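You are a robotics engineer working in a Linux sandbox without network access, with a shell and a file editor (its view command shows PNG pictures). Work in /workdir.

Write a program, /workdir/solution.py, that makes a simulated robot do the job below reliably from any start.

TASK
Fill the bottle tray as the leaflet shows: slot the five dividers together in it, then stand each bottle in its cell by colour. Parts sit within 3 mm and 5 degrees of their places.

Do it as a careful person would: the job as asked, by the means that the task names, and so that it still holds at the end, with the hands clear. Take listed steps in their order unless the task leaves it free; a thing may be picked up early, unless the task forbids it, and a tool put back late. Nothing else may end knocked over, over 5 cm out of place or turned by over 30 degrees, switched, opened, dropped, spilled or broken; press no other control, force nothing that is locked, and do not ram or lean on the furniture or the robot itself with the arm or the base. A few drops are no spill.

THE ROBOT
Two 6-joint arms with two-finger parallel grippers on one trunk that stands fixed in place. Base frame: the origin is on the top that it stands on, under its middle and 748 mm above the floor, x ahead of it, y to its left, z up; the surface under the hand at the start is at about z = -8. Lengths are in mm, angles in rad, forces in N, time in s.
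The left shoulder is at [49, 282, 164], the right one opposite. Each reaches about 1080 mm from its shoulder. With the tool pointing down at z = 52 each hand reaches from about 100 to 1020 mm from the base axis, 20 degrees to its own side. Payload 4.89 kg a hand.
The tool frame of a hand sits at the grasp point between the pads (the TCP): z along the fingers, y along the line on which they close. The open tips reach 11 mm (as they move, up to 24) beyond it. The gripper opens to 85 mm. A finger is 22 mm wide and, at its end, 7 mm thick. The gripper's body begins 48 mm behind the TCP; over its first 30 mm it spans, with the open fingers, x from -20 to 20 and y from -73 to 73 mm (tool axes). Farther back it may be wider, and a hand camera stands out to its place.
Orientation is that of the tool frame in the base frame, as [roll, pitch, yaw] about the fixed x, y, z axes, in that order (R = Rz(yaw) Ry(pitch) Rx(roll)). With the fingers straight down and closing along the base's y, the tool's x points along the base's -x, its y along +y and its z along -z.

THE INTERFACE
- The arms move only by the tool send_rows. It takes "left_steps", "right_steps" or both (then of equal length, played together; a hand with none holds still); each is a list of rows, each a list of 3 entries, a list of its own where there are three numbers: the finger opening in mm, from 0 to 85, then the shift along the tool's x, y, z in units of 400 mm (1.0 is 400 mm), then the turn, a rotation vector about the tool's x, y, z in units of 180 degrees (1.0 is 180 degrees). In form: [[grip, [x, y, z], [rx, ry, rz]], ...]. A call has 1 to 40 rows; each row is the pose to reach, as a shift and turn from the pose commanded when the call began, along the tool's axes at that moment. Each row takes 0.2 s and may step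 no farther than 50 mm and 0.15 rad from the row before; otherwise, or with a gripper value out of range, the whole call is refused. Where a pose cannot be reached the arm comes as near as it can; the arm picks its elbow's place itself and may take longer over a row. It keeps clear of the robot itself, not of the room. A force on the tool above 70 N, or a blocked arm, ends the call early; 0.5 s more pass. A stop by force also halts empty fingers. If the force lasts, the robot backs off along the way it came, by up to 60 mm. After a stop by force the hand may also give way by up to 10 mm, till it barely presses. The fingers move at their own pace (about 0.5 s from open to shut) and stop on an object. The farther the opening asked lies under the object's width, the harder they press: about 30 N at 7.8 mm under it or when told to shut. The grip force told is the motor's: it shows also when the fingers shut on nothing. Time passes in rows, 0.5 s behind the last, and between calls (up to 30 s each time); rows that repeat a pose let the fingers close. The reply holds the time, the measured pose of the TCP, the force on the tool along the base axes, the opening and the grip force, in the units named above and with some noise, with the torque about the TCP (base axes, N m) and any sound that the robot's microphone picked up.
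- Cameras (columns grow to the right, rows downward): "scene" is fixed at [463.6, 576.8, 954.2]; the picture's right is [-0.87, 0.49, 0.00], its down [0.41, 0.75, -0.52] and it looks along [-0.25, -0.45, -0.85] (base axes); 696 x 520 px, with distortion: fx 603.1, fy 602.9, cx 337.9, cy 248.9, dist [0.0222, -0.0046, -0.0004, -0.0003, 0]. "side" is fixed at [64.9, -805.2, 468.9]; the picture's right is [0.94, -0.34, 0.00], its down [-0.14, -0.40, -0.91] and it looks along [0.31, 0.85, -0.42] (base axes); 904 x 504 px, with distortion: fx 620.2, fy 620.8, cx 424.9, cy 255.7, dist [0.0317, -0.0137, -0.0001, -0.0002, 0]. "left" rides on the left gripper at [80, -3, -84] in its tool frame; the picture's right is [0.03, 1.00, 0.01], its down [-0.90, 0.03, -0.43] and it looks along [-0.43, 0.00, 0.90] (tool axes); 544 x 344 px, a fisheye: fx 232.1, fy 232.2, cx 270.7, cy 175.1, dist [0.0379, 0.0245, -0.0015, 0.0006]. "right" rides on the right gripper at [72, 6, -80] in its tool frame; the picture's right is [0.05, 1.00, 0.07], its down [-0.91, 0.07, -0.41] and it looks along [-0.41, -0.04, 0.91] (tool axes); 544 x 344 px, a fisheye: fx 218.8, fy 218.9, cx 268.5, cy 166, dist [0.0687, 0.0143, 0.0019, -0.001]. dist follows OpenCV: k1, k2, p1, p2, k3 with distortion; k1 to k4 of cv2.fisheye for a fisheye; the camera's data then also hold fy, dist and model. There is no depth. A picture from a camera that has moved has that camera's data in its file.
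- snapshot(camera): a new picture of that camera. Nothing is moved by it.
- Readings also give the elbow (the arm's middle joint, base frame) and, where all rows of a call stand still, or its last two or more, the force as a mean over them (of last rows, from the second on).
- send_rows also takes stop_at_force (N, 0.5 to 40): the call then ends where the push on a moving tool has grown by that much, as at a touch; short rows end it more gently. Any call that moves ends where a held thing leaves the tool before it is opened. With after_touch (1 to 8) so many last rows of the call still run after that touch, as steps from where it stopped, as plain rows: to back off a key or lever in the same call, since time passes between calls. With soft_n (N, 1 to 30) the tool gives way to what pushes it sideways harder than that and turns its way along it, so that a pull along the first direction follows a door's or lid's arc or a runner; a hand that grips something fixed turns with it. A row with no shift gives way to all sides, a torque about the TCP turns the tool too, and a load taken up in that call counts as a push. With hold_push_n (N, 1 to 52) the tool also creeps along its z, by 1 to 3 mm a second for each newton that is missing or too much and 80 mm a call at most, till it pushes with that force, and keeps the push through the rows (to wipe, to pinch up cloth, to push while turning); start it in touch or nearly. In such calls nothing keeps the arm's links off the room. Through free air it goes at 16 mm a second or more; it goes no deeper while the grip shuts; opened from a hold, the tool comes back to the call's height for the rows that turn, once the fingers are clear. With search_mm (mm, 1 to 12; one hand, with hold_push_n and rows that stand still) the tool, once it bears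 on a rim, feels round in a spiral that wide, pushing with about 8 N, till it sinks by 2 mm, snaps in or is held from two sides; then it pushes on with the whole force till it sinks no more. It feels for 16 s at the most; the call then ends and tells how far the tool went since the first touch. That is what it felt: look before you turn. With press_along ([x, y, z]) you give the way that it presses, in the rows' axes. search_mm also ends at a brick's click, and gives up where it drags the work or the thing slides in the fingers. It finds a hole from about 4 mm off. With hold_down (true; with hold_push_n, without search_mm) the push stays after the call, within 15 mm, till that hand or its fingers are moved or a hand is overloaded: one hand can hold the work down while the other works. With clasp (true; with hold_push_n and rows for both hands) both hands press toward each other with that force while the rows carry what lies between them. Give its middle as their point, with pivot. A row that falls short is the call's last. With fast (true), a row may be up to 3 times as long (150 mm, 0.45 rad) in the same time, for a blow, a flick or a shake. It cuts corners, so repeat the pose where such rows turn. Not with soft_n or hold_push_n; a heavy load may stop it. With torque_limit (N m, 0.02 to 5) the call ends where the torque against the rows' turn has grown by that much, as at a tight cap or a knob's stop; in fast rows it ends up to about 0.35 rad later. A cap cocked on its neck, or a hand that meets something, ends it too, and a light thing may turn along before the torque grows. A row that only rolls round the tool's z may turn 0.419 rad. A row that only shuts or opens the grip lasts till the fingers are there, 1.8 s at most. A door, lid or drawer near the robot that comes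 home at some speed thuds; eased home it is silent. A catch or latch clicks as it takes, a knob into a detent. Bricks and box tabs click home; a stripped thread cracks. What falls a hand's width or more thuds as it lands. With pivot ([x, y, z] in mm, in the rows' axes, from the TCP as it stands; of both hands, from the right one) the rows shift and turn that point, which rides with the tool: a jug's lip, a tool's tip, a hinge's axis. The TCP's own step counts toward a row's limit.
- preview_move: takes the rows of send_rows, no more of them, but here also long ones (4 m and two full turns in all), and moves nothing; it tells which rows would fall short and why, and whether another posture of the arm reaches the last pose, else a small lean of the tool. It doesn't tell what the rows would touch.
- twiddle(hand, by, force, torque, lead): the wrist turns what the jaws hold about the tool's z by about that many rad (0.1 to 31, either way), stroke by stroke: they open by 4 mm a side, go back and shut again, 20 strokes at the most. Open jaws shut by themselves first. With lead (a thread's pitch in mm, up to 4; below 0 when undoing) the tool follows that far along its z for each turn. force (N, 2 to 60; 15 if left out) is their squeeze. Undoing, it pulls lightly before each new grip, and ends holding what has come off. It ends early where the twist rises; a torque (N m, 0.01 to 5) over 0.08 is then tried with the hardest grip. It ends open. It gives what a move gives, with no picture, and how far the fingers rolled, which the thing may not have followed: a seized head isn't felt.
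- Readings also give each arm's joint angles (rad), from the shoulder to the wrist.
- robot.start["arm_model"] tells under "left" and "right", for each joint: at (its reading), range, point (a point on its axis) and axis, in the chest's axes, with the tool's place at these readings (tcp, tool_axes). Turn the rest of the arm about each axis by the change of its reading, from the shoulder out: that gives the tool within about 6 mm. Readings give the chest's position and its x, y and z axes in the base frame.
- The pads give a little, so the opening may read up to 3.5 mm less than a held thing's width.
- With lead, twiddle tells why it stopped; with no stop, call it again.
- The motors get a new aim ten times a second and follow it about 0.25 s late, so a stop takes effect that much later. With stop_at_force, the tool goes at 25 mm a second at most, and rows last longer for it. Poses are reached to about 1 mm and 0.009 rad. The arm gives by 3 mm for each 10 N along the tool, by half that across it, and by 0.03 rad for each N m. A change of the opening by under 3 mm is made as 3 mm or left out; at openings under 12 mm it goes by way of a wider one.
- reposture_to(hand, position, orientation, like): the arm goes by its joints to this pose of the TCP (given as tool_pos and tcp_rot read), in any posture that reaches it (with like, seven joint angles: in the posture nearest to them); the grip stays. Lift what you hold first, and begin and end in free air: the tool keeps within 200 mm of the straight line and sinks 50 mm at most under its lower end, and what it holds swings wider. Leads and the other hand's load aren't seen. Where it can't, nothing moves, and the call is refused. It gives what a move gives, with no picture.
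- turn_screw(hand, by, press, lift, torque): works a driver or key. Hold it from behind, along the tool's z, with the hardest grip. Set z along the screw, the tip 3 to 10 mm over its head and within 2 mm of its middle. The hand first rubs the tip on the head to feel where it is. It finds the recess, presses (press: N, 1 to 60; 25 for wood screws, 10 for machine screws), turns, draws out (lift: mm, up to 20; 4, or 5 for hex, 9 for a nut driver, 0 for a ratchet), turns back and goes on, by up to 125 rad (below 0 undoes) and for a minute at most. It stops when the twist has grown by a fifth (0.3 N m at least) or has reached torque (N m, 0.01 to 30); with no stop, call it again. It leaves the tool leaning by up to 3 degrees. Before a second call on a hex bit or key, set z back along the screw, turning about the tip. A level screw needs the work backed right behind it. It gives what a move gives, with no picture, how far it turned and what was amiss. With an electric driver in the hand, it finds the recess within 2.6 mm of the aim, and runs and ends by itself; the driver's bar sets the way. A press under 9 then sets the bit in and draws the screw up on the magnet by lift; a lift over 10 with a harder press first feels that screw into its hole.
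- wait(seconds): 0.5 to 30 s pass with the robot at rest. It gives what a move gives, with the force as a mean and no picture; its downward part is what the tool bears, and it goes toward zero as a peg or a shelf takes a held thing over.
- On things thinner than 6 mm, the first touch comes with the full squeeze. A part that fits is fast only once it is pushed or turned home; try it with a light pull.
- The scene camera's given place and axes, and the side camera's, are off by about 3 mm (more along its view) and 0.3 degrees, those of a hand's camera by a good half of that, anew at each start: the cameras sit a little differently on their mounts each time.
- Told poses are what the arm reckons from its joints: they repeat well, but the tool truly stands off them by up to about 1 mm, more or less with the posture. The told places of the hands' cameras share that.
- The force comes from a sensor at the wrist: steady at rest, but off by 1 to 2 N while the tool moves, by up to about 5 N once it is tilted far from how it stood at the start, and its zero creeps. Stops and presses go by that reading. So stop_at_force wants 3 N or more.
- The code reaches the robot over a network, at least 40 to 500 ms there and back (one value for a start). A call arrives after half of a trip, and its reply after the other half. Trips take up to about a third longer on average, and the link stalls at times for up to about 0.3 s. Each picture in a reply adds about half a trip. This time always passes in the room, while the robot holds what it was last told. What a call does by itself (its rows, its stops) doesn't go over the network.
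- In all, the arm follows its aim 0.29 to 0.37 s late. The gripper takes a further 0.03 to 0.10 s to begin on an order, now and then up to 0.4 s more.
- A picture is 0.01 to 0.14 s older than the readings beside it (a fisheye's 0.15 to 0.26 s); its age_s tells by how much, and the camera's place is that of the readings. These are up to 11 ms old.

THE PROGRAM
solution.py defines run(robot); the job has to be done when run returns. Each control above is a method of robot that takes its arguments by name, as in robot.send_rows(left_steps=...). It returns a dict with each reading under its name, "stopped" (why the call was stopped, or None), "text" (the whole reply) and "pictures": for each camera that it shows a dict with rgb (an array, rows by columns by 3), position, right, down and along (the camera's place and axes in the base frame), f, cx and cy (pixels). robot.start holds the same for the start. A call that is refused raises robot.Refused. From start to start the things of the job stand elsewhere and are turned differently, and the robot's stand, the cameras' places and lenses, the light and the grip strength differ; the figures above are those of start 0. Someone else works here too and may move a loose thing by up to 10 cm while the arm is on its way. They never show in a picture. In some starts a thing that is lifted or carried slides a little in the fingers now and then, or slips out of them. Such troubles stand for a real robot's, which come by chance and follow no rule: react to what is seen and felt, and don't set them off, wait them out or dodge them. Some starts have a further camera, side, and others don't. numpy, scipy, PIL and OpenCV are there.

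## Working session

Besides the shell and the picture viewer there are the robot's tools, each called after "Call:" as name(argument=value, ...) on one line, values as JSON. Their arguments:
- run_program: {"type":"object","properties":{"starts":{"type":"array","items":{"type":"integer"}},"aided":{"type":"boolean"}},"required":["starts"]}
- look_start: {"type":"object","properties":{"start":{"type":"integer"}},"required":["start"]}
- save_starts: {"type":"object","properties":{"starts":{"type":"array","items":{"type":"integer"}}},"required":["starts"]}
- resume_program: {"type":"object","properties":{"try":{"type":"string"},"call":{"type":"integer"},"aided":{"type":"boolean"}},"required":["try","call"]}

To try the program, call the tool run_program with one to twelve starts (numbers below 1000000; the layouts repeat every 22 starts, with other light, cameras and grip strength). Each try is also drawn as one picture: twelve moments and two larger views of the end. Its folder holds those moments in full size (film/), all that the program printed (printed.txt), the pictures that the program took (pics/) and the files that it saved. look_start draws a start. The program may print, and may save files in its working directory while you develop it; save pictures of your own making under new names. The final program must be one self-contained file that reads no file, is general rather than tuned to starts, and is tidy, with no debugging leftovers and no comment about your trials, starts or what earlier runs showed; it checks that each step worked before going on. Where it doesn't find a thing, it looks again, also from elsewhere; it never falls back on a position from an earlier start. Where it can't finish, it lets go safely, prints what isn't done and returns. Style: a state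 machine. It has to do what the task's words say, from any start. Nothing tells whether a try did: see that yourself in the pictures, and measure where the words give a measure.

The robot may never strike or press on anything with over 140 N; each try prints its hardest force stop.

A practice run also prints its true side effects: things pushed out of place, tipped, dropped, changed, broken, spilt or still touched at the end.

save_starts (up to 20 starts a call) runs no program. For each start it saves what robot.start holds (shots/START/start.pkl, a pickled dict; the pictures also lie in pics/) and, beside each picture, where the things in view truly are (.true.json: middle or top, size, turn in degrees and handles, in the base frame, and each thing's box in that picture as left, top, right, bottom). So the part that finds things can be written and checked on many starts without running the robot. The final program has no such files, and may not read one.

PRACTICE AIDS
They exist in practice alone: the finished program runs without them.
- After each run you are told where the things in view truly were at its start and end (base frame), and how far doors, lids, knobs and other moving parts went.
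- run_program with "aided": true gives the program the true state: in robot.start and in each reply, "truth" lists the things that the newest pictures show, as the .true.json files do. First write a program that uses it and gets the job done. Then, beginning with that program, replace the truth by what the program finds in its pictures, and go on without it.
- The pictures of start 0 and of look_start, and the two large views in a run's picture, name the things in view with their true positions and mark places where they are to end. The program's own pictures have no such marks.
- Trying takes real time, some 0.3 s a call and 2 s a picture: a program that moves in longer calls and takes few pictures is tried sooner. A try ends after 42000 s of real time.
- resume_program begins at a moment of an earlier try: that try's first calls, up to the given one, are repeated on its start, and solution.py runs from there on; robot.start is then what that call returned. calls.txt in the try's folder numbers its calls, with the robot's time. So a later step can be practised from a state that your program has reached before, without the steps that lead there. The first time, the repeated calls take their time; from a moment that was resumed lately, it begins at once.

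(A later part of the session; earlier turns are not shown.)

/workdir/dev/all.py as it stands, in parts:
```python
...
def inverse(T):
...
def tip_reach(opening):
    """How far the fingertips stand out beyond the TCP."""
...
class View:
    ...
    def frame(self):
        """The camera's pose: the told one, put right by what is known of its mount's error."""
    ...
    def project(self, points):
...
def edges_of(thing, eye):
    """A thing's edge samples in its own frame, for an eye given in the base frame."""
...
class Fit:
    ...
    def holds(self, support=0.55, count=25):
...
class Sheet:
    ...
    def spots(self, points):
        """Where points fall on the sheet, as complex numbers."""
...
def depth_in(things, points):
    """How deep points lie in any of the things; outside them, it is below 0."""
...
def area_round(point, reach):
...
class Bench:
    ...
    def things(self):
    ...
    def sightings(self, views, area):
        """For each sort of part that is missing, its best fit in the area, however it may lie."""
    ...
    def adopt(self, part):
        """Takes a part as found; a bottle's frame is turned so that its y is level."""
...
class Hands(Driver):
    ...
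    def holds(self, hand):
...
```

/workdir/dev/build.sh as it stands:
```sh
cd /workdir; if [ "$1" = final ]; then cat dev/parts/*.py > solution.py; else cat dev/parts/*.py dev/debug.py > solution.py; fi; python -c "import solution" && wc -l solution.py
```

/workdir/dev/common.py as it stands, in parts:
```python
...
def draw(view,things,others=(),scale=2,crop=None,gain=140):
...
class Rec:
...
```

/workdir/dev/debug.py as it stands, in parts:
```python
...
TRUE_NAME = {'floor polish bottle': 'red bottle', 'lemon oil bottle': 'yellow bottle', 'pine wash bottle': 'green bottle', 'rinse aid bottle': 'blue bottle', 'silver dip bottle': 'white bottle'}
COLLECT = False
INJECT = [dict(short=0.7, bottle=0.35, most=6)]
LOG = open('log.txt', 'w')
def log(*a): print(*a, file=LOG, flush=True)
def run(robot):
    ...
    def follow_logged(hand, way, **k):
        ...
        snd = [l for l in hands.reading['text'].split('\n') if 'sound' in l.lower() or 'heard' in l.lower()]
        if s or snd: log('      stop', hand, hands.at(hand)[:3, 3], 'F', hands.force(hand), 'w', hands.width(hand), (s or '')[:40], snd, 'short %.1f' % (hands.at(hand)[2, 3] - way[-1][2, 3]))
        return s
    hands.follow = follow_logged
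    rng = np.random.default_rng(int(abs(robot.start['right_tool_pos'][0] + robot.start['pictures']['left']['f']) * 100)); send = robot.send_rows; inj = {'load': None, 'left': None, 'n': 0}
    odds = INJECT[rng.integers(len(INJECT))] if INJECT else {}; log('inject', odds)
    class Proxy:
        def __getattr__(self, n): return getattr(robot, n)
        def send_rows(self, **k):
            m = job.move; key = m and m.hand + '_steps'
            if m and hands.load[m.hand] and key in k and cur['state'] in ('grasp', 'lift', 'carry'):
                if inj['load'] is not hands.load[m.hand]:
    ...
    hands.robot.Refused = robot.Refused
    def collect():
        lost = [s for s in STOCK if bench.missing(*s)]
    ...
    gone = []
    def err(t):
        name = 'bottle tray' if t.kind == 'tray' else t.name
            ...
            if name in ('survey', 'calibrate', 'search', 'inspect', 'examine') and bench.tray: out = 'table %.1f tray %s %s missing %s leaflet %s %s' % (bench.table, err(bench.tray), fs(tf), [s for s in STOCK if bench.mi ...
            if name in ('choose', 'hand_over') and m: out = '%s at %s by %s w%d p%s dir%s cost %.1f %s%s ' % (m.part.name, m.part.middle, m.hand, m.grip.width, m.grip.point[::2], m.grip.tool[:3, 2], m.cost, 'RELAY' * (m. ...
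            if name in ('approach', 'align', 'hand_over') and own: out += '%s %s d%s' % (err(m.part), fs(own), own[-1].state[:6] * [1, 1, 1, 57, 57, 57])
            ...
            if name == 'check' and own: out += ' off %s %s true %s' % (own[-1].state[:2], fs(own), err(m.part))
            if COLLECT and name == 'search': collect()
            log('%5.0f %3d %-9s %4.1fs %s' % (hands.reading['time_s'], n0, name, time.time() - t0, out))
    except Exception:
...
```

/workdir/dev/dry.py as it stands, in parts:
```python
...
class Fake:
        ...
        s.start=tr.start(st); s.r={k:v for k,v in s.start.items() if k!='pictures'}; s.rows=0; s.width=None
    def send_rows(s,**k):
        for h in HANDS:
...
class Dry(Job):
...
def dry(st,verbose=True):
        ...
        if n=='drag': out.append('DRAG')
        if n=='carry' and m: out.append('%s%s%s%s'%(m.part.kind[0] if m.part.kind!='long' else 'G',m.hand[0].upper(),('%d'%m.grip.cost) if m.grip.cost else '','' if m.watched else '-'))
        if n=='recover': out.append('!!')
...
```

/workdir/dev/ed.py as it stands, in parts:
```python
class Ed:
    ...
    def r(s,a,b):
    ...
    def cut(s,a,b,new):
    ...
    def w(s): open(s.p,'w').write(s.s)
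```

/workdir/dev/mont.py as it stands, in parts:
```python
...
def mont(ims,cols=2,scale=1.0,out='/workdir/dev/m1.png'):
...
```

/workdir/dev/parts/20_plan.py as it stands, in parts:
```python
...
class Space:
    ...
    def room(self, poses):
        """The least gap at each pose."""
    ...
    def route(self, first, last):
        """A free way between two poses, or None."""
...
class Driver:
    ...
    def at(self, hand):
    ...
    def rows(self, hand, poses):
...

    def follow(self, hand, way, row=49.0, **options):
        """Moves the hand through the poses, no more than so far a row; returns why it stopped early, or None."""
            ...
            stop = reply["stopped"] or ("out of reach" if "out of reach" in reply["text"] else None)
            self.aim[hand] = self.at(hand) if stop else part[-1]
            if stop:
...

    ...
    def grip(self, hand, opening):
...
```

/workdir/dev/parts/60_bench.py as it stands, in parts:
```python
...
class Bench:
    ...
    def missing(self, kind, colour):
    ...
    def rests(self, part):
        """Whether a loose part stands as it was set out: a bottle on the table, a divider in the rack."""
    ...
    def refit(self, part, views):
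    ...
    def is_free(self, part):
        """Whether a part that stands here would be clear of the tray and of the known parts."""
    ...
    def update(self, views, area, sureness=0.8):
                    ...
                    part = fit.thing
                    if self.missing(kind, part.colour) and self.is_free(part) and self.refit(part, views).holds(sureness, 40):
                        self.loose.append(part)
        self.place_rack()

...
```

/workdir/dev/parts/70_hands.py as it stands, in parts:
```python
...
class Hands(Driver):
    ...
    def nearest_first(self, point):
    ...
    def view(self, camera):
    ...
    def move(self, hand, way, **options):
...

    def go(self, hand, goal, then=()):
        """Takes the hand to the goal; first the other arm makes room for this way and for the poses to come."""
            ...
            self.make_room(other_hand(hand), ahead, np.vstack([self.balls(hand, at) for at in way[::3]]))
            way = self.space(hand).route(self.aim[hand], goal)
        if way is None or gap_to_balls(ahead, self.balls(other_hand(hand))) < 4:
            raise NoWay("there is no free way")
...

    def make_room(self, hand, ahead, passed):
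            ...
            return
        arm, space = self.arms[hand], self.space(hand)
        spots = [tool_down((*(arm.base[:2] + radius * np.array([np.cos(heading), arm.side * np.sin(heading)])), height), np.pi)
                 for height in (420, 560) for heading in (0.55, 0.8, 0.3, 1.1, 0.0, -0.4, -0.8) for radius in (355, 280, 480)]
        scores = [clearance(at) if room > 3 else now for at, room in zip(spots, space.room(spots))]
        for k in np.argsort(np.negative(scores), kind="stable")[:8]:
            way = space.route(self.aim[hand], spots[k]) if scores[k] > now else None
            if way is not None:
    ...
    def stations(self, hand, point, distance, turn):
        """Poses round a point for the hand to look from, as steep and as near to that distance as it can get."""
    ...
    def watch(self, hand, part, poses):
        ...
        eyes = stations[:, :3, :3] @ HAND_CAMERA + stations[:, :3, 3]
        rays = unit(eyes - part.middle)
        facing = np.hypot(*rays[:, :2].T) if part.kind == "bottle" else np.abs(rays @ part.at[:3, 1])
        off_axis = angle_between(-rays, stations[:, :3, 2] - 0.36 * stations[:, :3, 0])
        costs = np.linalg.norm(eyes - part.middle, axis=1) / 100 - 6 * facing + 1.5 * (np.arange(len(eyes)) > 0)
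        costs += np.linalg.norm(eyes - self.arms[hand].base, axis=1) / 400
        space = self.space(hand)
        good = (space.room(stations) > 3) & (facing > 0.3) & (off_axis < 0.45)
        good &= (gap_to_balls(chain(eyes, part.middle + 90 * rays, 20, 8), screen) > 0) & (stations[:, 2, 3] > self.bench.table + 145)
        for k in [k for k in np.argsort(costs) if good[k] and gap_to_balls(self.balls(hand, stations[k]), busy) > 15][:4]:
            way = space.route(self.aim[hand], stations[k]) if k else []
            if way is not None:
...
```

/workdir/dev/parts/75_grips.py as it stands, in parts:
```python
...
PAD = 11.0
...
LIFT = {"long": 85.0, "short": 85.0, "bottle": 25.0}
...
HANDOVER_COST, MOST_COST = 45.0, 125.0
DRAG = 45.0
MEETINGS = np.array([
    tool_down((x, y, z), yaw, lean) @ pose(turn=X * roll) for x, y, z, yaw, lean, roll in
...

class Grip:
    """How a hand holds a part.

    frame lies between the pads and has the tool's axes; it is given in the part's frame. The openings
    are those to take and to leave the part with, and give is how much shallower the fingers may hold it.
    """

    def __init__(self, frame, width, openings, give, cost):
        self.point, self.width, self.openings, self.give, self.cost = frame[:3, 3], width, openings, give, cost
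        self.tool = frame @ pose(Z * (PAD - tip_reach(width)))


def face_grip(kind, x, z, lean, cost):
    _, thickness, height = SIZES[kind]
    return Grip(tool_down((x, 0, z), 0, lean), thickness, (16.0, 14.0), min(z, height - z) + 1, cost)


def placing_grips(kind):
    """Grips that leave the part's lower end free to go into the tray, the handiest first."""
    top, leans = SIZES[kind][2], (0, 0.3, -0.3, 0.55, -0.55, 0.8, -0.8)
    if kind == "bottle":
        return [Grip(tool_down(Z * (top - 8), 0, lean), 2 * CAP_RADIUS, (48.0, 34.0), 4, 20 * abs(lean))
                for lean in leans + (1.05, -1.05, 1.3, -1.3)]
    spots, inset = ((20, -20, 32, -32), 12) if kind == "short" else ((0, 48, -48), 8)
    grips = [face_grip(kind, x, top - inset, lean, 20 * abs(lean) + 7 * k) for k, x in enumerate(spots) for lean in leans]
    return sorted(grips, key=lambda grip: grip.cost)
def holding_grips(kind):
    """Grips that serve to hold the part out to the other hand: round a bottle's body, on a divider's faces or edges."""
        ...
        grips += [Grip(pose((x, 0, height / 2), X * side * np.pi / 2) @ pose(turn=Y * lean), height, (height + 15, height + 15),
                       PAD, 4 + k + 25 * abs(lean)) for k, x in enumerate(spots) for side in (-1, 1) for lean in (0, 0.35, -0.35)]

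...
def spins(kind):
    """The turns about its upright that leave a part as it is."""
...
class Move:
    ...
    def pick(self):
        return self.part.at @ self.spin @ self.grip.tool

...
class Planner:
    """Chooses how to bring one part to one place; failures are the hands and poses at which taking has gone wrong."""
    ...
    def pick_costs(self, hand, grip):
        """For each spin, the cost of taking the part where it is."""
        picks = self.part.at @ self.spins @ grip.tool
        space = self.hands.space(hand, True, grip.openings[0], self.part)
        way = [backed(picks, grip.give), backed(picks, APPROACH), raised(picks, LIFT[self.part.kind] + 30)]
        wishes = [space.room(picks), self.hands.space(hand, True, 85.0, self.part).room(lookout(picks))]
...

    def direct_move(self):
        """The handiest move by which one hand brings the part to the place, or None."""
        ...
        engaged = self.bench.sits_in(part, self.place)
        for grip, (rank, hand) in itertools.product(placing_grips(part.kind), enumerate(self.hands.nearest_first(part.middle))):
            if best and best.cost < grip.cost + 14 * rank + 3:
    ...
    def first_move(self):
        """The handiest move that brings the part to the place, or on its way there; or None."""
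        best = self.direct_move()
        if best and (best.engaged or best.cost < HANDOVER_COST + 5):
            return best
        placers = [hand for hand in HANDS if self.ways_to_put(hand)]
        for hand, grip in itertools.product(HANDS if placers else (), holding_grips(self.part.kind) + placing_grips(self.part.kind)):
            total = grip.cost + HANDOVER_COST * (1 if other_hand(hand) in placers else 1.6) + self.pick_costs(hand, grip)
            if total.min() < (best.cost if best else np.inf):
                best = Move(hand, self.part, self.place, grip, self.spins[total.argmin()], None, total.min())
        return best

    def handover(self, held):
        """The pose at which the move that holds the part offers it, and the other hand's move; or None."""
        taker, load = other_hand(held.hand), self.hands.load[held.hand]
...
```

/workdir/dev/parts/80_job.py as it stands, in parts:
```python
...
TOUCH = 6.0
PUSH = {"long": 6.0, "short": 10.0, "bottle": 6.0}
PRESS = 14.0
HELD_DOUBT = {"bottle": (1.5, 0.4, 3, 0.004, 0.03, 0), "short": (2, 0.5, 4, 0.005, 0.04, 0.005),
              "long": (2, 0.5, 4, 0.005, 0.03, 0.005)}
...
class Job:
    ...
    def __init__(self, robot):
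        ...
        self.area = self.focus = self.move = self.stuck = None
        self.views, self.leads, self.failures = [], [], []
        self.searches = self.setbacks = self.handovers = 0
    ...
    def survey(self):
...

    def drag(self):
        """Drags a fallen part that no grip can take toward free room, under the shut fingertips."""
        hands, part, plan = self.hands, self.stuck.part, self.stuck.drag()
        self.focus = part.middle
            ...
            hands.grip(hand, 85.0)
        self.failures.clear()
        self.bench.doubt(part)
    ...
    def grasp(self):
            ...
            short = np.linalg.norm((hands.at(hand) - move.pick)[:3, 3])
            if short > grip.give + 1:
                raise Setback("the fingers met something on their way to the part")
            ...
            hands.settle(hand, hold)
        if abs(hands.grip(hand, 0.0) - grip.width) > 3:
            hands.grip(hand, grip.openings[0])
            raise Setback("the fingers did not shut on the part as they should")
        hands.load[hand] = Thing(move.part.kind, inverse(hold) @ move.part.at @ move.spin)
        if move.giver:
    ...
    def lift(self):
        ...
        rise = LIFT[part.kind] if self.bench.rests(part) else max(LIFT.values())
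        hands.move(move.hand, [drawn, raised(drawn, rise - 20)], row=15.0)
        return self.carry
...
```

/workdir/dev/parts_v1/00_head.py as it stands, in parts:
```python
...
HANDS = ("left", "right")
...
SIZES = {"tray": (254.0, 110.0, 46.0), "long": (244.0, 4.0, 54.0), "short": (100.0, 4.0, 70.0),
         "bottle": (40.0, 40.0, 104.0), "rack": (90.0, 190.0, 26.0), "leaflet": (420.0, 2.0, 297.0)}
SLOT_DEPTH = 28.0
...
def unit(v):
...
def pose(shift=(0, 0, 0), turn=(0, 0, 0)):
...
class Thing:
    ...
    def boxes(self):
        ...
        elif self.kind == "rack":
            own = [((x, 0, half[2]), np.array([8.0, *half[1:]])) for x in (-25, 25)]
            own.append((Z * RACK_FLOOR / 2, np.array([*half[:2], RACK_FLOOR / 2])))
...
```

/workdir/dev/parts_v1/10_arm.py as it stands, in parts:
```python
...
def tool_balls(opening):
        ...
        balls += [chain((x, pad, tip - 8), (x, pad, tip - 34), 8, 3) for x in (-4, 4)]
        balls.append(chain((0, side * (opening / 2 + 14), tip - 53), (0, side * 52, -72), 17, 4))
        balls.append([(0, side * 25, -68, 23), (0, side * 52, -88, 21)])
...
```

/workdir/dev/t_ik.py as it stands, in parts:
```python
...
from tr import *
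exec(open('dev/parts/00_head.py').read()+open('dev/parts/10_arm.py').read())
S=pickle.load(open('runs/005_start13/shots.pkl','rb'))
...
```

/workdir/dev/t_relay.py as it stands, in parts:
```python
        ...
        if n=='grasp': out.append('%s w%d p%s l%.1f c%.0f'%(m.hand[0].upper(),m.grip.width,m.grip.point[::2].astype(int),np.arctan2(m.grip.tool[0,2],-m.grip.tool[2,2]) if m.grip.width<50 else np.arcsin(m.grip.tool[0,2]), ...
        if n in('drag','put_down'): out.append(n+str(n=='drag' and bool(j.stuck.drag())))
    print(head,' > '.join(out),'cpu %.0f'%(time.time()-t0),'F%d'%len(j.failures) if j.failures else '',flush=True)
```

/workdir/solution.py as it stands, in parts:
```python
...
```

```bash
cd /workdir/dev && sh build.sh final; sed "s/'truth': .*//" ../runs/016_start55/printed.txt | cut -c1-700 | head -30
```

```text
2139 solution.py
time_s: 1014.3
left_tool_pos: [363.1, 238.1, 418.1]
left_tcp_rot: [-3.138, -0.002, -3.137]
left_wrist_force: [-0.8, -0.3, -0.3]
left_ft_torque: [0.06, -0.1, 0.01]
left_grip_width: 85.3
left_grip_force: 0.0
left_joint angles: [0.148, -0.365, 0.0, 1.681, 1.312, 1.567, 0.154]
left_elbow: [-90.8, 435.9, 560.7]
right_tool_pos: [246.6, -151.2, 234.1]
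right_tcp_rot: [-2.965, -1.026, -0.332]
right_wrist_force: [0.3, 0.0, 0.0]
right_ft_torque: [0.0, 0.01, -0.02]
right_grip_width: 85.3
right_grip_force: 0.1
right_joint angles: [1.168, -0.3, 0.0, 2.578, 2.71, 2.545, -1.974]
right_elbow: [3.8, -532.7, 570.1]
right hand out of reach, approached as far as the arm can: row 11 (row 11: the arm would meet the robot's body; short by 9.0 mm and 0.105 rad)
right joints allow a turn about the tool's z of: [4.887, -1.047]
chest position: [0.1, -0.0, 164.0]
chest axes: [[1.0, 0.0, 0.0], [0.0, 1.0, 0.0], [0.0, 0.0, 1.0]]
stops so far: 1, the hardest at 70 N
{'stopped': None, 'text': "right hand would fall short: row 1, 2 (row 1: the arm would meet the robot's body; short by 35.0 mm and 0.0 rad; no clear posture reaches the last pose from here; it does with the tool turned by [0.122, -0.052, 0.227] rad about the base axes)", 'right hand would fall short': "row 1, 2 (row 1: the arm would meet the robot's body; short by 35.0 mm and 0.0 rad; no clear posture reaches the last pose from here; it does with the tool turned by [0.122, -0.052, 0.227] rad about the base axes)", 
{'stopped': None, 'text': 'every row is in reach', 'every row is in reach': '', 
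Traceback (most recent call last):
  File "solution.py", line 8, in run
```

```bash
cd /workdir/dev && rm -rf parts_v2 && cp -r parts parts_v2 && python - <<'E'
from ed import Ed
Ed('parts/00_head.py').r('"rack": (90.0, 190.0, 26.0)','"rack": (90.0, 184.0, 28.0)').r(
"own = [((x, 0, half[2]), np.array([8.0, *half[1:]])) for x in (-25, 25)]","own = [((x, 0, half[2]), np.array([8.0, 86.0, half[2]])) for x in (-28, 28)]").w()
Ed('parts/10_arm.py').r("chain((0, side * (opening / 2 + 14), tip - 53)","chain((0, side * (opening / 2 + 15), tip - 51)").w()
Ed('parts/20_plan.py').r('''    def follow(self, hand, way, row''','''    def reaches(self, hand, way):
        """Whether the robot expects to get through these poses."""
        picked = np.unique(np.linspace(0, len(way) - 1, 40).round().astype(int))
        return "fall short" not in self.robot.preview_move(**self.rows(hand, np.array(way)[picked]))["text"]

    def follow(self, hand, way, row''').w()
Ed('parts/70_hands.py').r('''    def go(self, hand, goal, then=()):''','''    def way_to(self, hand, goal):
        """A way to the goal that is free and that the arm can take, or None."""
        way = self.space(hand).route(self.aim[hand], goal)
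        return way if way is not None and self.reaches(hand, way) else None

    def go(self, hand, goal, then=()):''').r('''            way = self.space(hand).route(self.aim[hand], goal)
        if way is None or''','''            way = self.way_to(hand, goal)
        if way is None or''').r('''        arm, space = self.arms[hand], self.space(hand)
''','''        arm = self.arms[hand]
''').r("zip(spots, space.room(spots))","zip(spots, self.space(hand).room(spots))").r(
"way = space.route(self.aim[hand], spots[k]) if","way = self.way_to(hand, spots[k]) if").r('''        space = self.space(hand)
        good = (space.room(stations) > 3)''','''        good = (self.space(hand).room(stations) > 3)''').r(
"way = space.route(self.aim[hand], stations[k]) if k","way = self.way_to(hand, stations[k]) if k").w()
e=Ed('parts/75_grips.py')
e.r("DRAG = 45.0\n","DRAGS = np.array([pose(turn=Z * k * np.pi / 12)[:3, 0] * length for length in (40, 80) for k in range(24)])\nSKEWS = (0.1, 0.2, 0.3, 0.4, 0.5, 0.6)\n")
e.r("PAD, 4 + k + 25 * abs(lean))","6, 4 + k + 25 * abs(lean))")
e.cut("    def drag(self):",None,'''    def drag(self, tried):
        """A hand, its pose with the shut fingertips on the part, and a shift toward free room that is unlike those tried; or None."""
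        part, hands = self.part, self.hands
        outline = apply(part.at, edges_of(part, part.middle + 500 * Z)[:, :3])
        ways = outline + np.linspace(0, 1, 9)[:, None, None, None] * DRAGS[:, None]
        depths = depth_in([thing for thing in self.bench.things() if thing is not part], ways)
        rubbing = np.maximum(depths - np.maximum(depths[0], -3), 0).sum(2).mean(0)
        costs = rubbing + np.maximum(depths[-1].max(1), -50) + 0.3 * np.maximum(np.abs(part.middle[0] + DRAGS[:, 0] - 330) - 130, 0)
        costs += sum(40 * (angle_between(DRAGS, shift) < 0.5) for shift in tried)
        for shift, hand, share in itertools.product(DRAGS[np.argsort(costs)[:10]], hands.nearest_first(part.middle), (0.5, 0.25, 0)):
            ahead = np.clip(np.linalg.norm(part.size) * unit(shift) @ part.at[:3, :3], -part.size, part.size) / 2
            point = part.middle + Z * part.size[1] / 2 + part.at[:3, :3] @ (share * ahead * [part.kind != "bottle", 0, 1])
            poses = np.array([tool_down(point, yaw, lean) @ pose(-Z * FINGER_REACH) for lean in (0, 0.5, -0.5) for yaw in np.arange(8) * np.pi / 4])
            space = hands.space(hand, True, 0.0, part)
            rooms = np.min([space.room(pose(by) @ poses) for by in (0 * Z, shift / 2, shift, 70 * Z)], axis=0)
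            if rooms.max() > 0:
                return hand, poses[np.argmax(rooms > min(rooms.max(), 8) - 1)], shift
        return None
''').w()
e=Ed('parts/80_job.py')
e.r("self.views, self.leads, self.failures = [], [], []","self.views, self.leads, self.failures, self.drags = [], [], [], []")
e.cut("        hands, part, plan = self.hands, self.stuck.part","        self.failures.clear()",'''        hands, part = self.hands, self.stuck.part
        plan = self.stuck.drag([shift for spot, shift in self.drags if np.linalg.norm(spot - part.middle) < 20])
        self.focus = part.middle
        if plan:
            hand, touch, shift = plan
            self.drags.append((part.middle, shift))
            hands.go(hand, raised(touch, 70), then=[touch, pose(shift) @ touch])
            hands.grip(hand, 0.0)
            hands.follow(hand, [raised(touch, -15)], row=4.0, stop_at_force=TOUCH)
            hands.follow(hand, [pose(shift) @ hands.aim[hand]], row=4.0, hold_push_n=DRAG_PUSH, press_along=(-Z @ touch[:3, :3]).tolist())
            hands.move(hand, [raised(hands.aim[hand], 70)])
            hands.grip(hand, 85.0)
''')
e.r("PRESS = 14.0\n","PRESS, DRAG_PUSH = 14.0, 8.0\n").r("if short > grip.give + 1:","if short > grip.give + 2:").w()
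Ed('parts/20_plan.py').r('self.aim[hand] = self.at(hand) if stop else part[-1]','self.aim[hand] = self.at(hand) if stop or "hold_push_n" in options else part[-1]').w()
Ed('dry.py').r("    def send_rows(s,**k):","    def preview_move(s,**k): return dict(text='')\n    def send_rows(s,**k):").w()
Ed('t_relay.py').r("j.stuck.drag()","j.stuck.drag([])").w()
E
cat > t_drag.py <<'E'
from dry import *
def at_shot(run,k):
    R=Rec(run); x=R.shots[k]; st=int(run.split('start')[1])%22; j=Dry(41 if st==19 else st); j.survey(); b=j.bench; T=R.things(k)
    b.table=x['table']; b.tray=T[0]; b.rack=T[1]; b.leaflet=T[2]; rest=T[3:]
    for p,f in zip(b.places,x['placed']):
        if f: p.part=rest.pop(0)
    b.loose=rest
    for h in HANDS: j.hands.follow(h,[x['at'][h]])
    return j,R
if __name__=='__main__':
  ims=[]
  for run,k in (('013_start33',78),('013_start47',103),('013_start47',158)):
    j,R=at_shot(run,k); b=j.bench; V=[R.view(i) for i in range(k-5,k)]
    b.adopt(b.sightings(V,area_round(R.shots[k]['focus'],170))[0].thing); part=b.loose[-1]
    P=Planner(j.hands,part,[p for p in b.places if not p.part][0],[]); tried=[]; v=V[2]; im=draw(v,[part],scale=1)[::-1,::-1].copy()
    for n in range(3):
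        h,touch,shift=P.drag(tried); tried.append(shift); p=apply(touch,Z*24); print(run,k,h,p-part.middle,touch[:3,2],shift)
        a,c=v.project(np.array([p,p+shift])).astype(int); cv2.arrowedLine(im,tuple(a),tuple(c),[(0,0,255),(0,255,255),(255,0,0)][n],2)
    ims.append(im[::-1,::-1].copy())
  mont(ims,3,1.1)
E
python t_drag.py
```

```text
013_start33 78 left [24.92  7.63  3.17] [ 0. -0. -1.] [77.27 20.71  0.  ]
013_start33 78 left [-25.     0.01   2.25] [ 0. -0. -1.] [-80.   0.   0.]
013_start33 78 left [-25.16  14.72   4.99] [ 0. -0. -1.] [-34.64  20.     0.  ]
013_start47 103 left [-25.16   0.27   3.17] [ 0. -0. -1.] [-80.   0.   0.]
013_start47 103 left [-25.98  -8.36  10.35] [ 0. -0. -1.] [-34.64 -20.     0.  ]
013_start47 103 left [-25.16   0.27   3.17] [ 0. -0. -1.] [-80.   0.   0.]
013_start47 158 left [-25.13   0.37   2.67] [ 0. -0. -1.] [-80.   0.   0.]
013_start47 158 left [-23.78 -14.65  -0.05] [ 0. -0. -1.] [-34.64 -20.     0.  ]
013_start47 158 left [-25.13   0.37   2.67] [ 0. -0. -1.] [-80.   0.   0.]
```

View /workdir/dev/m1.png

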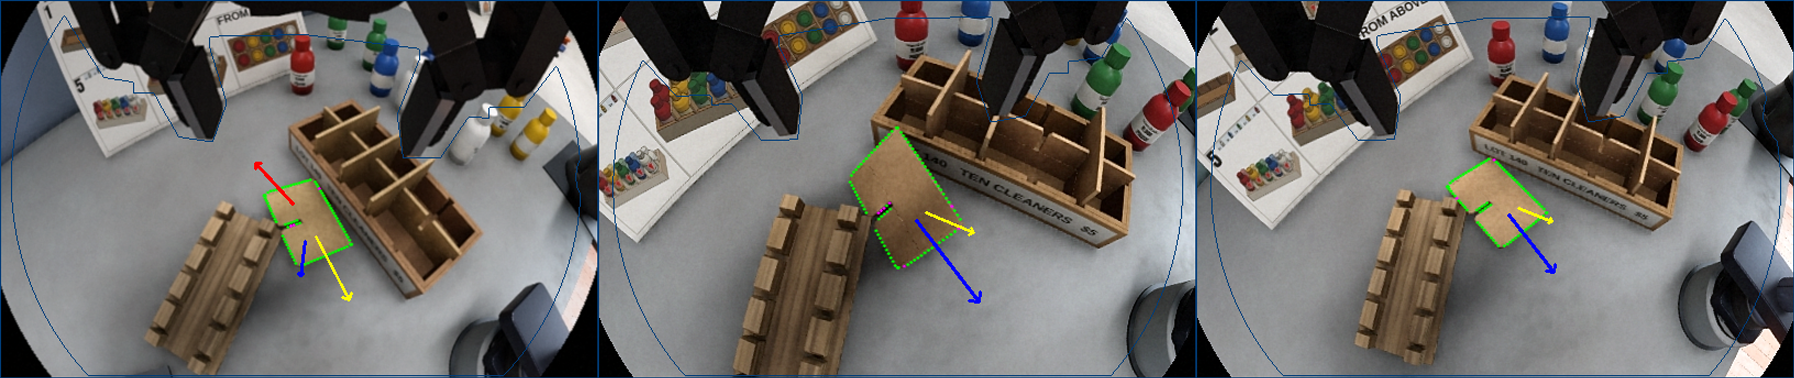

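```bash
cd /workdir/dev && python - <<'E'
from ed import Ed
e=Ed('parts/75_grips.py')
e.cut("class Grip:","def placing_grips",'''class Grip:
    """How a hand holds a part.

    frame lies between the pads and has the tool's axes; it is given in the part's frame. The openings
    are those to take and to leave the part with, and give is how much shallower the fingers may hold it.
    To reach farther, the pads may come askew by skew; the part then lines up with them as it is lifted.
    """

    def __init__(self, frame, width, openings, give, cost, skew=0.0):
        self.point, self.width, self.give, self.cost = frame[:3, 3], width, give, cost
        self.slack = 2 * PAD * abs(skew)
        self.openings = (openings[0] + self.slack, openings[1])
        self.tool = frame @ pose(Z * (PAD - tip_reach(width)))
        self.taking = pose(self.point, X * skew) @ pose(-self.point) @ self.tool


def face_grip(kind, x, z, lean, cost, skew=0.0):
    _, thickness, height = SIZES[kind]
    return Grip(tool_down((x, 0, z), 0, lean), thickness, (16.0, 14.0), min(z, height - z) + 1, cost, skew)


''')
e.r("def placing_grips(kind):","def placing_grips(kind, skews=(0.0,)):")
e.r("grips = [face_grip(kind, x, top - inset, lean, 20 * abs(lean) + 7 * k) for k, x in enumerate(spots) for lean in leans]",
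"""grips = [face_grip(kind, x, top - inset, lean, 20 * abs(lean) + 7 * k, skew)
             for k, x in enumerate(spots) for lean in leans for skew in skews]""")
e.r("return self.part.at @ self.spin @ self.grip.tool","return self.part.at @ self.spin @ self.grip.taking")
e.r("picks = self.part.at @ self.spins @ grip.tool","picks = self.part.at @ self.spins @ grip.taking")
e.r("def direct_move(self):","def direct_move(self, grips):").r("itertools.product(placing_grips(part.kind), enumerate(","itertools.product(grips, enumerate(")
e.r('''        best = self.direct_move()
''','''        kind = self.part.kind
        best = self.direct_move(placing_grips(kind))
''').r("holding_grips(self.part.kind) + placing_grips(self.part.kind)","holding_grips(kind) + placing_grips(kind)")
e.r('''self.spins[total.argmin()], None, total.min())
        return best
''','''self.spins[total.argmin()], None, total.min())
        for skew in SKEWS if kind != "bottle" and self.bench.rests(self.part) else ():
            best = best or self.direct_move(placing_grips(kind, (skew, -skew)))
        return best
''').w()
e=Ed('parts/80_job.py')
e.r("if abs(hands.grip(hand, 0.0) - grip.width) > 3:","if not -3 <= hands.grip(hand, 0.0) - grip.width <= 3 + grip.slack:")
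e.r("inverse(hold) @ move.part.at @ move.spin)","inverse(hold) @ move.pick @ inverse(grip.tool))").w()
e=Ed('parts/60_bench.py')
e.r('''                    if self.missing(kind, part.colour) and self.is_free(part) and self.refit(part, views).holds(sureness, 40):
                        self.loose.append(part)
''','''                    if self.missing(kind, part.colour) and self.is_free(part):
                        again = self.refit(part, views)
                        self.loose += [part] * bool(again.holds(sureness, 40) and again.end_support > sureness - 0.5)
''').w()
Ed('dry.py').r("'' if m.watched else '-'))","('' if m.watched else '-')+('k%.1f'%(m.grip.slack/22) if m.grip.slack else '')))").w()
E
python dry.py 9 0 1 2; cat t_surv.py; cat t_leaf.py
```

```text
The tray is filled.
9 GL18-k0.2 sL6- sL- sR- sL16- sL11k0.4 sL6k0.6 bL bL- bL bL bL bL bL bL bL bL- t=458 cpu 24 worst 7.2
The tray is filled.
0 GR sL6 sR sL sL bR11 bR bR bR bR bR bL bR bR bR t=503 cpu 5 worst 0.7
The tray is filled.
1 GL sL sL sL sL bR6 bR bR bR bR bR bR bR bR- bR t=551 cpu 9 worst 3.2
The tray is filled.
2 GL sL sL sL sL bR11 bR6 bR bR bR bR bR bR bR bL t=504 cpu 12 worst 5.0
from common import *
for f in sorted(glob.glob(f'/workdir/runs/{sys.argv[1]}/shots.pkl')):
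    R=Rec(f.split('/')[-2]); ks=[k for k,x in enumerate(R.shots) if x['tag']=='survey']; b=Bench({R.shots[k]['cam'] for k in ks}|set(HANDS)); V=[R.view(k,b.mounts) for k in ks]
    area=np.array([(-60,-640),(760,640)]); b.track_tray(V,area); b.calibrate(V); b.read_leaflet(V,area); b.update(V,area,0.55)
    print(f.split('/')[-2],[s for s in STOCK if b.missing(*s)],b.knows_cells(),bool(b.rack),np.sort([b.refit(p,V).support for p in b.loose])[:4],flush=True)
from common import *
ims=[]
for s in STARTS:
    V,T,m=load(s)
    vs=[v for v in V if v.tag=='survey']
    area=((300,-640),(760,640)) if s!=9 else ((300,500),(760,1600))
    tray=[t for t in T if t.kind=='tray'][0]; Fit(tray,[v for v in V if v.tag in('tray','survey')],[],(2,2,3,0,0,0.01),mounts=m); table=tray.at[2,3]
    F=find_leaflet(vs,area,table,T); f=max(F,key=lambda f:f.support*f.count**.5)
    print(s,F.index(f),' %s %.1f %.3f %.2f'%(f.thing.at[:3,3]-Z*table,np.degrees(yaw_of(f.thing.at)),f.thing.tilt,f.support))
    xs,zs=np.meshgrid(np.arange(0,220,0.5),np.arange(140,-10,-0.5))
    P=apply(f.thing.at,np.stack([xs,0*xs,zs],-1)); v=vs[5 if s!=9 else 2]
    ims.append(np.clip(v.sample(v.rgb,v.project(P))[...,::-1]*140,0,255).astype(np.uint8))
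mont([np.mean(ims,0).astype(np.uint8)]+ims[:11],4,1)
```

```bash
cd /workdir/dev && python - <<'E'
from ed import Ed
e=Ed('parts/75_grips.py')
e.r('''        for skew in SKEWS if kind != "bottle" and self.bench.rests(self.part) else ():
            best = best or self.direct_move(placing_grips(kind, (skew, -skew)))
''','').r('''        best = self.direct_move(placing_grips(kind))
''','''        best = self.direct_move(placing_grips(kind))
        for skew in SKEWS if kind != "bottle" and self.bench.rests(self.part) else ():
            best = best or self.direct_move(placing_grips(kind, (skew, -skew)))
''').r("raised(picks, LIFT[self.part.kind] + 30)]","grip.lifted(picks, LIFT[self.part.kind] + 30)]").r('''@ pose(-self.point) @ self.tool
''','''@ pose(-self.point) @ self.tool
        self.lifted = backed if skew else raised
''').w()
Ed('parts/80_job.py').r("[drawn, raised(drawn, rise - 20)]","[drawn, move.grip.lifted(drawn, rise - 20)]").w()
Ed('parts/70_hands.py').r('''        costs = np.linalg.norm(eyes - part.middle, axis=1) / 100 - 6''','''        costs = distances / 100 - 6''').r('''        rays = unit(eyes - part.middle)
''','''        rays, distances = unit(eyes - part.middle), np.linalg.norm(eyes - part.middle, axis=1)
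''').r("(facing > 0.3) & (off_axis < 0.45)","(facing > 0.3) & (off_axis < 0.45) & (distances < 500)").w()
e=Ed('debug.py')
e.r("odds = INJECT[rng.integers(len(INJECT))] if INJECT else {}","odds = INJECT[rng.integers(len(INJECT))] if INJECT and robot.start['left_tool_pos'][1] < 700 else {}")
e.r("            if COLLECT and name == 'search': collect()\n","            if odds.get('until') and sum(bool(p.part) for p in bench.places) >= odds['until'] and name == 'check': state = job.finish\n")
e.cut("    def collect():","    def err(t):","").r("COLLECT = False\n","").r("most=6)]","most=6,until=5)]")
e.r("'RELAY' * (m.end_spin is None)","'RELAY' * (m.end_spin is None) + 'skew%.1f' % (m.grip.slack / 22) * bool(m.grip.slack)")
e.r("(s or '')[:40], snd,","(s or '')[:40], snd + [l[50:] for l in hands.reading['text'].split('\\n') if 'out of reach' in l],")
e.r("if s or snd: log(","if s or snd or 'hold_push_n' in k or job.move and job.move.grip.slack and cur['state'] in ('grasp', 'lift'): log(")
e.r("    hands.follow = follow_logged\n","""    hands.follow = follow_logged
    reaches = hands.reaches
    def reaches_logged(hand, way):
        ok = reaches(hand, way)
        if not ok: log('      stop PREVIEW', hand, way[0][:3, 3], way[-1][:3, 3], len(way), robot.preview_move(**hands.rows(hand, np.array(way)[:40]))['text'][:200])
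        return ok
    hands.reaches = reaches_logged
""").w()
E
python dry.py 9 && sh build.sh
```

```text
The tray is filled.
9 GL13-k0.2 sL6- sL6-k0.1 sL11-k0.3 sL6-k0.5 bL- bL- bL- bL- bL- bL- bL- bL- bL- bL- t=397 cpu 13 worst 5.4
2243 solution.py
```

Call:
run_program(starts=[9,31,33,47], aided=true)

```text
start 9: the program ran to its end; ended at 809 s after 547 calls; force stops 0; side effects: none; picture: runs/017_start9/film.png
truly, at the start (base frame, mm): bottle tray middle [298.0, 1070.0, 18.0], turned 45.0 degrees; long divider middle [320.0, 1359.0, 30.0], turned 1.0 degrees; short divider middle [318.0, 1431.0, 38.0], turned -179.0 degrees; short divider middle [319.0, 1395.0, 38.0], turned 2.0 degrees; short divider middle [320.0, 1323.0, 38.0], turned -179.0 degrees; short divider middle [321.0, 1287.0, 38.0], turned -179.0 degrees; floor polish bottle middle [185.0, 850.0, 47.0], turned -162.0 degrees; floor polish bottle middle [123.0, 945.0, 47.0], turned -175.0 degrees; lemon oil bottle middle [304.0, 930.0, 47.0], turned 5.0 degrees; lemon oil bottle middle [271.0, 762.0, 47.0], turned 6.0 degrees; pine wash bottle middle [380.0, 839.0, 47.0], turned -82.0 degrees; pine wash bottle middle [68.0, 846.0, 47.0], turned -4.0 degrees; rinse aid bottle middle [160.0, 676.0, 47.0], turned 162.0 degrees; rinse aid bottle middle [217.0, 923.0, 47.0], turned 45.0 degrees; silver dip bottle middle [433.0, 888.0, 47.0], turned 12.0 degrees; silver dip bottle middle [252.0, 684.0, 47.0], turned -178.0 degrees
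truly, at the end (base frame, mm): bottle tray middle [294.0, 1072.0, 18.0], turned 46.0 degrees; long divider middle [294.0, 1072.0, 26.0], turned 46.0 degrees; short divider middle [244.0, 1021.0, 34.0], turned 136.0 degrees; short divider middle [277.0, 1055.0, 34.0], turned -44.0 degrees; short divider middle [311.0, 1089.0, 34.0], turned 136.0 degrees; short divider middle [345.0, 1124.0, 34.0], turned 136.0 degrees; floor polish bottle middle [378.0, 1126.0, 51.0], turned 177.0 degrees; floor polish bottle middle [345.0, 1158.0, 51.0], turned 163.0 degrees; lemon oil bottle middle [310.0, 1123.0, 51.0], turned 7.0 degrees; lemon oil bottle middle [345.0, 1091.0, 51.0], turned 7.0 degrees; pine wash bottle middle [278.0, 1090.0, 51.0], turned -58.0 degrees; pine wash bottle middle [311.0, 1056.0, 51.0], turned -26.0 degrees; rinse aid bottle middle [279.0, 1022.0, 51.0], turned 141.0 degrees; rinse aid bottle middle [244.0, 1056.0, 51.0], turned 46.0 degrees; silver dip bottle middle [207.0, 1020.0, 51.0], turned 35.0 degrees; silver dip bottle middle [244.0, 988.0, 51.0], turned -177.0 degrees
approach: the short divider is not where it was
approach: the short divider is not where it was
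The tray is filled.

start 31: the program ran to its end; ended at 745 s after 577 calls; force stops 0; side effects: none; picture: runs/017_start31/film.png
truly, at the start (base frame, mm): bottle tray middle [298.0, 1070.0, 20.0], turned 45.0 degrees; long divider middle [320.0, 1359.0, 32.0], turned 1.0 degrees; short divider middle [318.0, 1431.0, 40.0], turned -179.0 degrees; short divider middle [319.0, 1395.0, 40.0], turned 2.0 degrees; short divider middle [320.0, 1323.0, 40.0], turned -179.0 degrees; short divider middle [321.0, 1287.0, 40.0], turned -179.0 degrees; floor polish bottle middle [185.0, 850.0, 49.0], turned -162.0 degrees; floor polish bottle middle [123.0, 945.0, 49.0], turned -175.0 degrees; lemon oil bottle middle [304.0, 930.0, 49.0], turned 5.0 degrees; lemon oil bottle middle [271.0, 762.0, 49.0], turned 6.0 degrees; pine wash bottle middle [380.0, 839.0, 49.0], turned -82.0 degrees; pine wash bottle middle [68.0, 846.0, 49.0], turned -4.0 degrees; rinse aid bottle middle [160.0, 676.0, 49.0], turned 162.0 degrees; rinse aid bottle middle [217.0, 923.0, 49.0], turned 45.0 degrees; silver dip bottle middle [433.0, 888.0, 49.0], turned 12.0 degrees; silver dip bottle middle [252.0, 684.0, 49.0], turned -178.0 degrees
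truly, at the end (base frame, mm): bottle tray middle [297.0, 1105.0, 20.0], turned 48.0 degrees; long divider middle [296.0, 1105.0, 28.0], turned 48.0 degrees; short divider middle [285.0, 1446.0, 40.0], turned -170.0 degrees; short divider middle [312.0, 1123.0, 64.0], turned -43.0 degrees; short divider middle [344.0, 1159.0, 36.0], turned 138.0 degrees; short divider middle [247.0, 1052.0, 36.0], turned 138.0 degrees; floor polish bottle middle [185.0, 850.0, 49.0], turned -162.0 degrees; floor polish bottle middle [123.0, 945.0, 49.0], turned -175.0 degrees; lemon oil bottle middle [304.0, 930.0, 49.0], turned 5.0 degrees; lemon oil bottle middle [271.0, 762.0, 49.0], turned 6.0 degrees; pine wash bottle middle [380.0, 839.0, 49.0], turned -82.0 degrees; pine wash bottle middle [68.0, 846.0, 49.0], turned -4.0 degrees; rinse aid bottle middle [160.0, 676.0, 49.0], turned 162.0 degrees; rinse aid bottle middle [217.0, 923.0, 49.0], turned 45.0 degrees; silver dip bottle middle [433.0, 888.0, 49.0], turned 12.0 degrees; silver dip bottle middle [252.0, 684.0, 49.0], turned -178.0 degrees
approach: the short divider is not where it was
approach: the short divider is not where it was
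drag: no grip could take the short divider as it lay
drag: no grip could take the short divider as it lay
drag: no grip could take the short divider as it lay
drag: no grip could take the short divider as it lay
drag: no grip could take the short divider as it lay
drag: no grip could take the short divider as it lay
drag: no grip could take the short divider as it lay
drag: no grip could take the short divider as it lay
drag: no grip could take the short divider as it lay
drag: no grip could take the short divider as it lay
drag: no grip could take the short divider as it lay
drag: no grip could take the short divider as it lay
drag: no grip could take the short divider as it lay
drag: no grip could take the short divider as it lay
drag: no grip could take the short divider as it lay
drag: no grip could take the short divider as it lay
drag: no grip could take the short divider as it lay
drag: no grip could take the short divider as it lay
drag: no grip could take the short divider as it lay
drag: no grip could take the short divider as it lay
drag: no grip could take the short divider as it lay
drag: no grip could take the short divider as it lay
Not in place: short divider, red bottle, yellow bottle, green bottle, blue bottle, white bottle, red bottle, yellow bottle, green bottle, blue bottle, white bottle

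start 33: the program ran to its end; ended at 816 s after 559 calls; force stops 0; side effects: none; picture: runs/017_start33/film.png
truly, at the start (base frame, mm): bottle tray middle [256.0, 18.0, 20.0], turned 8.0 degrees; long divider middle [225.0, 244.0, 32.0], turned 43.0 degrees; short divider middle [177.0, 297.0, 40.0], turned -137.0 degrees; short divider middle [201.0, 271.0, 40.0], turned -137.0 degrees; short divider middle [250.0, 218.0, 40.0], turned -137.0 degrees; short divider middle [274.0, 191.0, 40.0], turned -137.0 degrees; floor polish bottle middle [399.0, -324.0, 49.0], turned -41.0 degrees; floor polish bottle middle [489.0, 15.0, 49.0], turned 143.0 degrees; lemon oil bottle middle [269.0, -280.0, 49.0], turned -53.0 degrees; lemon oil bottle middle [209.0, -286.0, 49.0], turned 16.0 degrees; pine wash bottle middle [604.0, -119.0, 49.0], turned -16.0 degrees; pine wash bottle middle [504.0, -146.0, 49.0], turned -7.0 degrees; rinse aid bottle middle [414.0, -201.0, 49.0], turned 5.0 degrees; rinse aid bottle middle [432.0, -113.0, 49.0], turned 45.0 degrees; silver dip bottle middle [374.0, -128.0, 49.0], turned -4.0 degrees; silver dip bottle middle [255.0, -149.0, 49.0], turned 9.0 degrees
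truly, at the end (base frame, mm): bottle tray middle [254.0, 17.0, 20.0], turned 8.0 degrees; long divider middle [254.0, 17.0, 28.0], turned 8.0 degrees; short divider middle [325.0, 27.0, 36.0], turned -82.0 degrees; short divider middle [278.0, 20.0, 36.0], turned -82.0 degrees; short divider middle [230.0, 13.0, 36.0], turned -82.0 degrees; short divider middle [182.0, 7.0, 36.0], turned -82.0 degrees; floor polish bottle middle [399.0, -324.0, 49.0], turned -41.0 degrees; floor polish bottle middle [489.0, 15.0, 49.0], turned 143.0 degrees; lemon oil bottle middle [269.0, -280.0, 49.0], turned -53.0 degrees; lemon oil bottle middle [209.0, -286.0, 49.0], turned 16.0 degrees; pine wash bottle middle [604.0, -119.0, 49.0], turned -16.0 degrees; pine wash bottle middle [504.0, -146.0, 49.0], turned -7.0 degrees; rinse aid bottle middle [414.0, -201.0, 49.0], turned 5.0 degrees; rinse aid bottle middle [432.0, -113.0, 49.0], turned 45.0 degrees; silver dip bottle middle [374.0, -128.0, 49.0], turned -4.0 degrees; silver dip bottle middle [255.0, -149.0, 49.0], turned 9.0 degrees
lift: INJECTED: the held thing left the tool
carry: INJECTED: the held thing left the tool
grasp: the fingers did not shut on the part as they should
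grasp: the fingers did not shut on the part as they should
grasp: the fingers did not shut on the part as they should
grasp: the fingers did not shut on the part as they should
grasp: the fingers did not shut on the part as they should
Not in place: red bottle, yellow bottle, green bottle, blue bottle, white bottle, red bottle, yellow bottle, green bottle, blue bottle, white bottle

start 47: the program ran to its end; ended at 606 s after 473 calls; force stops 0; side effects: none; picture: runs/017_start47/film.png
truly, at the start (base frame, mm): bottle tray middle [261.0, 9.0, 20.0], turned -153.0 degrees; long divider middle [254.0, 258.0, 32.0], turned 44.0 degrees; short divider middle [204.0, 310.0, 40.0], turned -136.0 degrees; short divider middle [229.0, 284.0, 40.0], turned -136.0 degrees; short divider middle [279.0, 232.0, 40.0], turned -136.0 degrees; short divider middle [304.0, 206.0, 40.0], turned -136.0 degrees; floor polish bottle middle [439.0, 5.0, 49.0], turned -16.0 degrees; floor polish bottle middle [171.0, -171.0, 49.0], turned 98.0 degrees; lemon oil bottle middle [412.0, -396.0, 49.0], turned 169.0 degrees; lemon oil bottle middle [360.0, -281.0, 49.0], turned -12.0 degrees; pine wash bottle middle [163.0, -252.0, 49.0], turned 162.0 degrees; pine wash bottle middle [249.0, -139.0, 49.0], turned -19.0 degrees; rinse aid bottle middle [438.0, -106.0, 49.0], turned 46.0 degrees; rinse aid bottle middle [303.0, -274.0, 49.0], turned 6.0 degrees; silver dip bottle middle [352.0, -89.0, 49.0], turned 18.0 degrees; silver dip bottle middle [508.0, -184.0, 49.0], turned 163.0 degrees
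truly, at the end (base frame, mm): bottle tray middle [262.0, 10.0, 20.0], turned -153.0 degrees; long divider middle [262.0, 10.0, 28.0], turned 27.0 degrees; short divider middle [326.0, 43.0, 37.0], turned -63.0 degrees; short divider middle [198.0, -22.0, 36.0], turned -63.0 degrees; short divider middle [279.0, 230.0, 40.0], turned -135.0 degrees; short divider middle [306.0, 207.0, 40.0], turned -135.0 degrees; floor polish bottle middle [439.0, 5.0, 49.0], turned -16.0 degrees; floor polish bottle middle [171.0, -171.0, 49.0], turned 98.0 degrees; lemon oil bottle middle [412.0, -396.0, 49.0], turned 169.0 degrees; lemon oil bottle middle [360.0, -281.0, 49.0], turned -12.0 degrees; pine wash bottle middle [163.0, -252.0, 49.0], turned 162.0 degrees; pine wash bottle middle [249.0, -139.0, 49.0], turned -19.0 degrees; rinse aid bottle middle [438.0, -106.0, 49.0], turned 46.0 degrees; rinse aid bottle middle [303.0, -274.0, 49.0], turned 6.0 degrees; silver dip bottle middle [352.0, -89.0, 49.0], turned 18.0 degrees; silver dip bottle middle [508.0, -184.0, 49.0], turned 163.0 degrees
lift: stopped in row 7 (left hand): the held thing left the tool; the commanded pose is now the measured one
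lift: INJECTED: the held thing left the tool
carry: INJECTED: the held thing left the tool
hand_over: there is no free way
hand_over: there is no free way
hand_over: there is no free way
hand_over: there is no free way
hand_over: there is no free way
hand_over: there is no free way
hand_over: there is no free way
hand_over: there is no free way
hand_over: there is no free way
hand_over: there is no free way
hand_over: there is no free way
hand_over: there is no free way
hand_over: there is no free way
hand_over: there is no free way
hand_over: there is no free way
hand_over: there is no free way
hand_over: there is no free way
hand_over: there is no free way
lift: INJECTED: the held thing left the tool
lift: INJECTED: the held thing left the tool
lift: INJECTED: the held thing left the tool
Not in place: short divider, short divider, red bottle, yellow bottle, green bottle, blue bottle, white bottle, red bottle, yellow bottle, green bottle, blue bottle, white bottle
```

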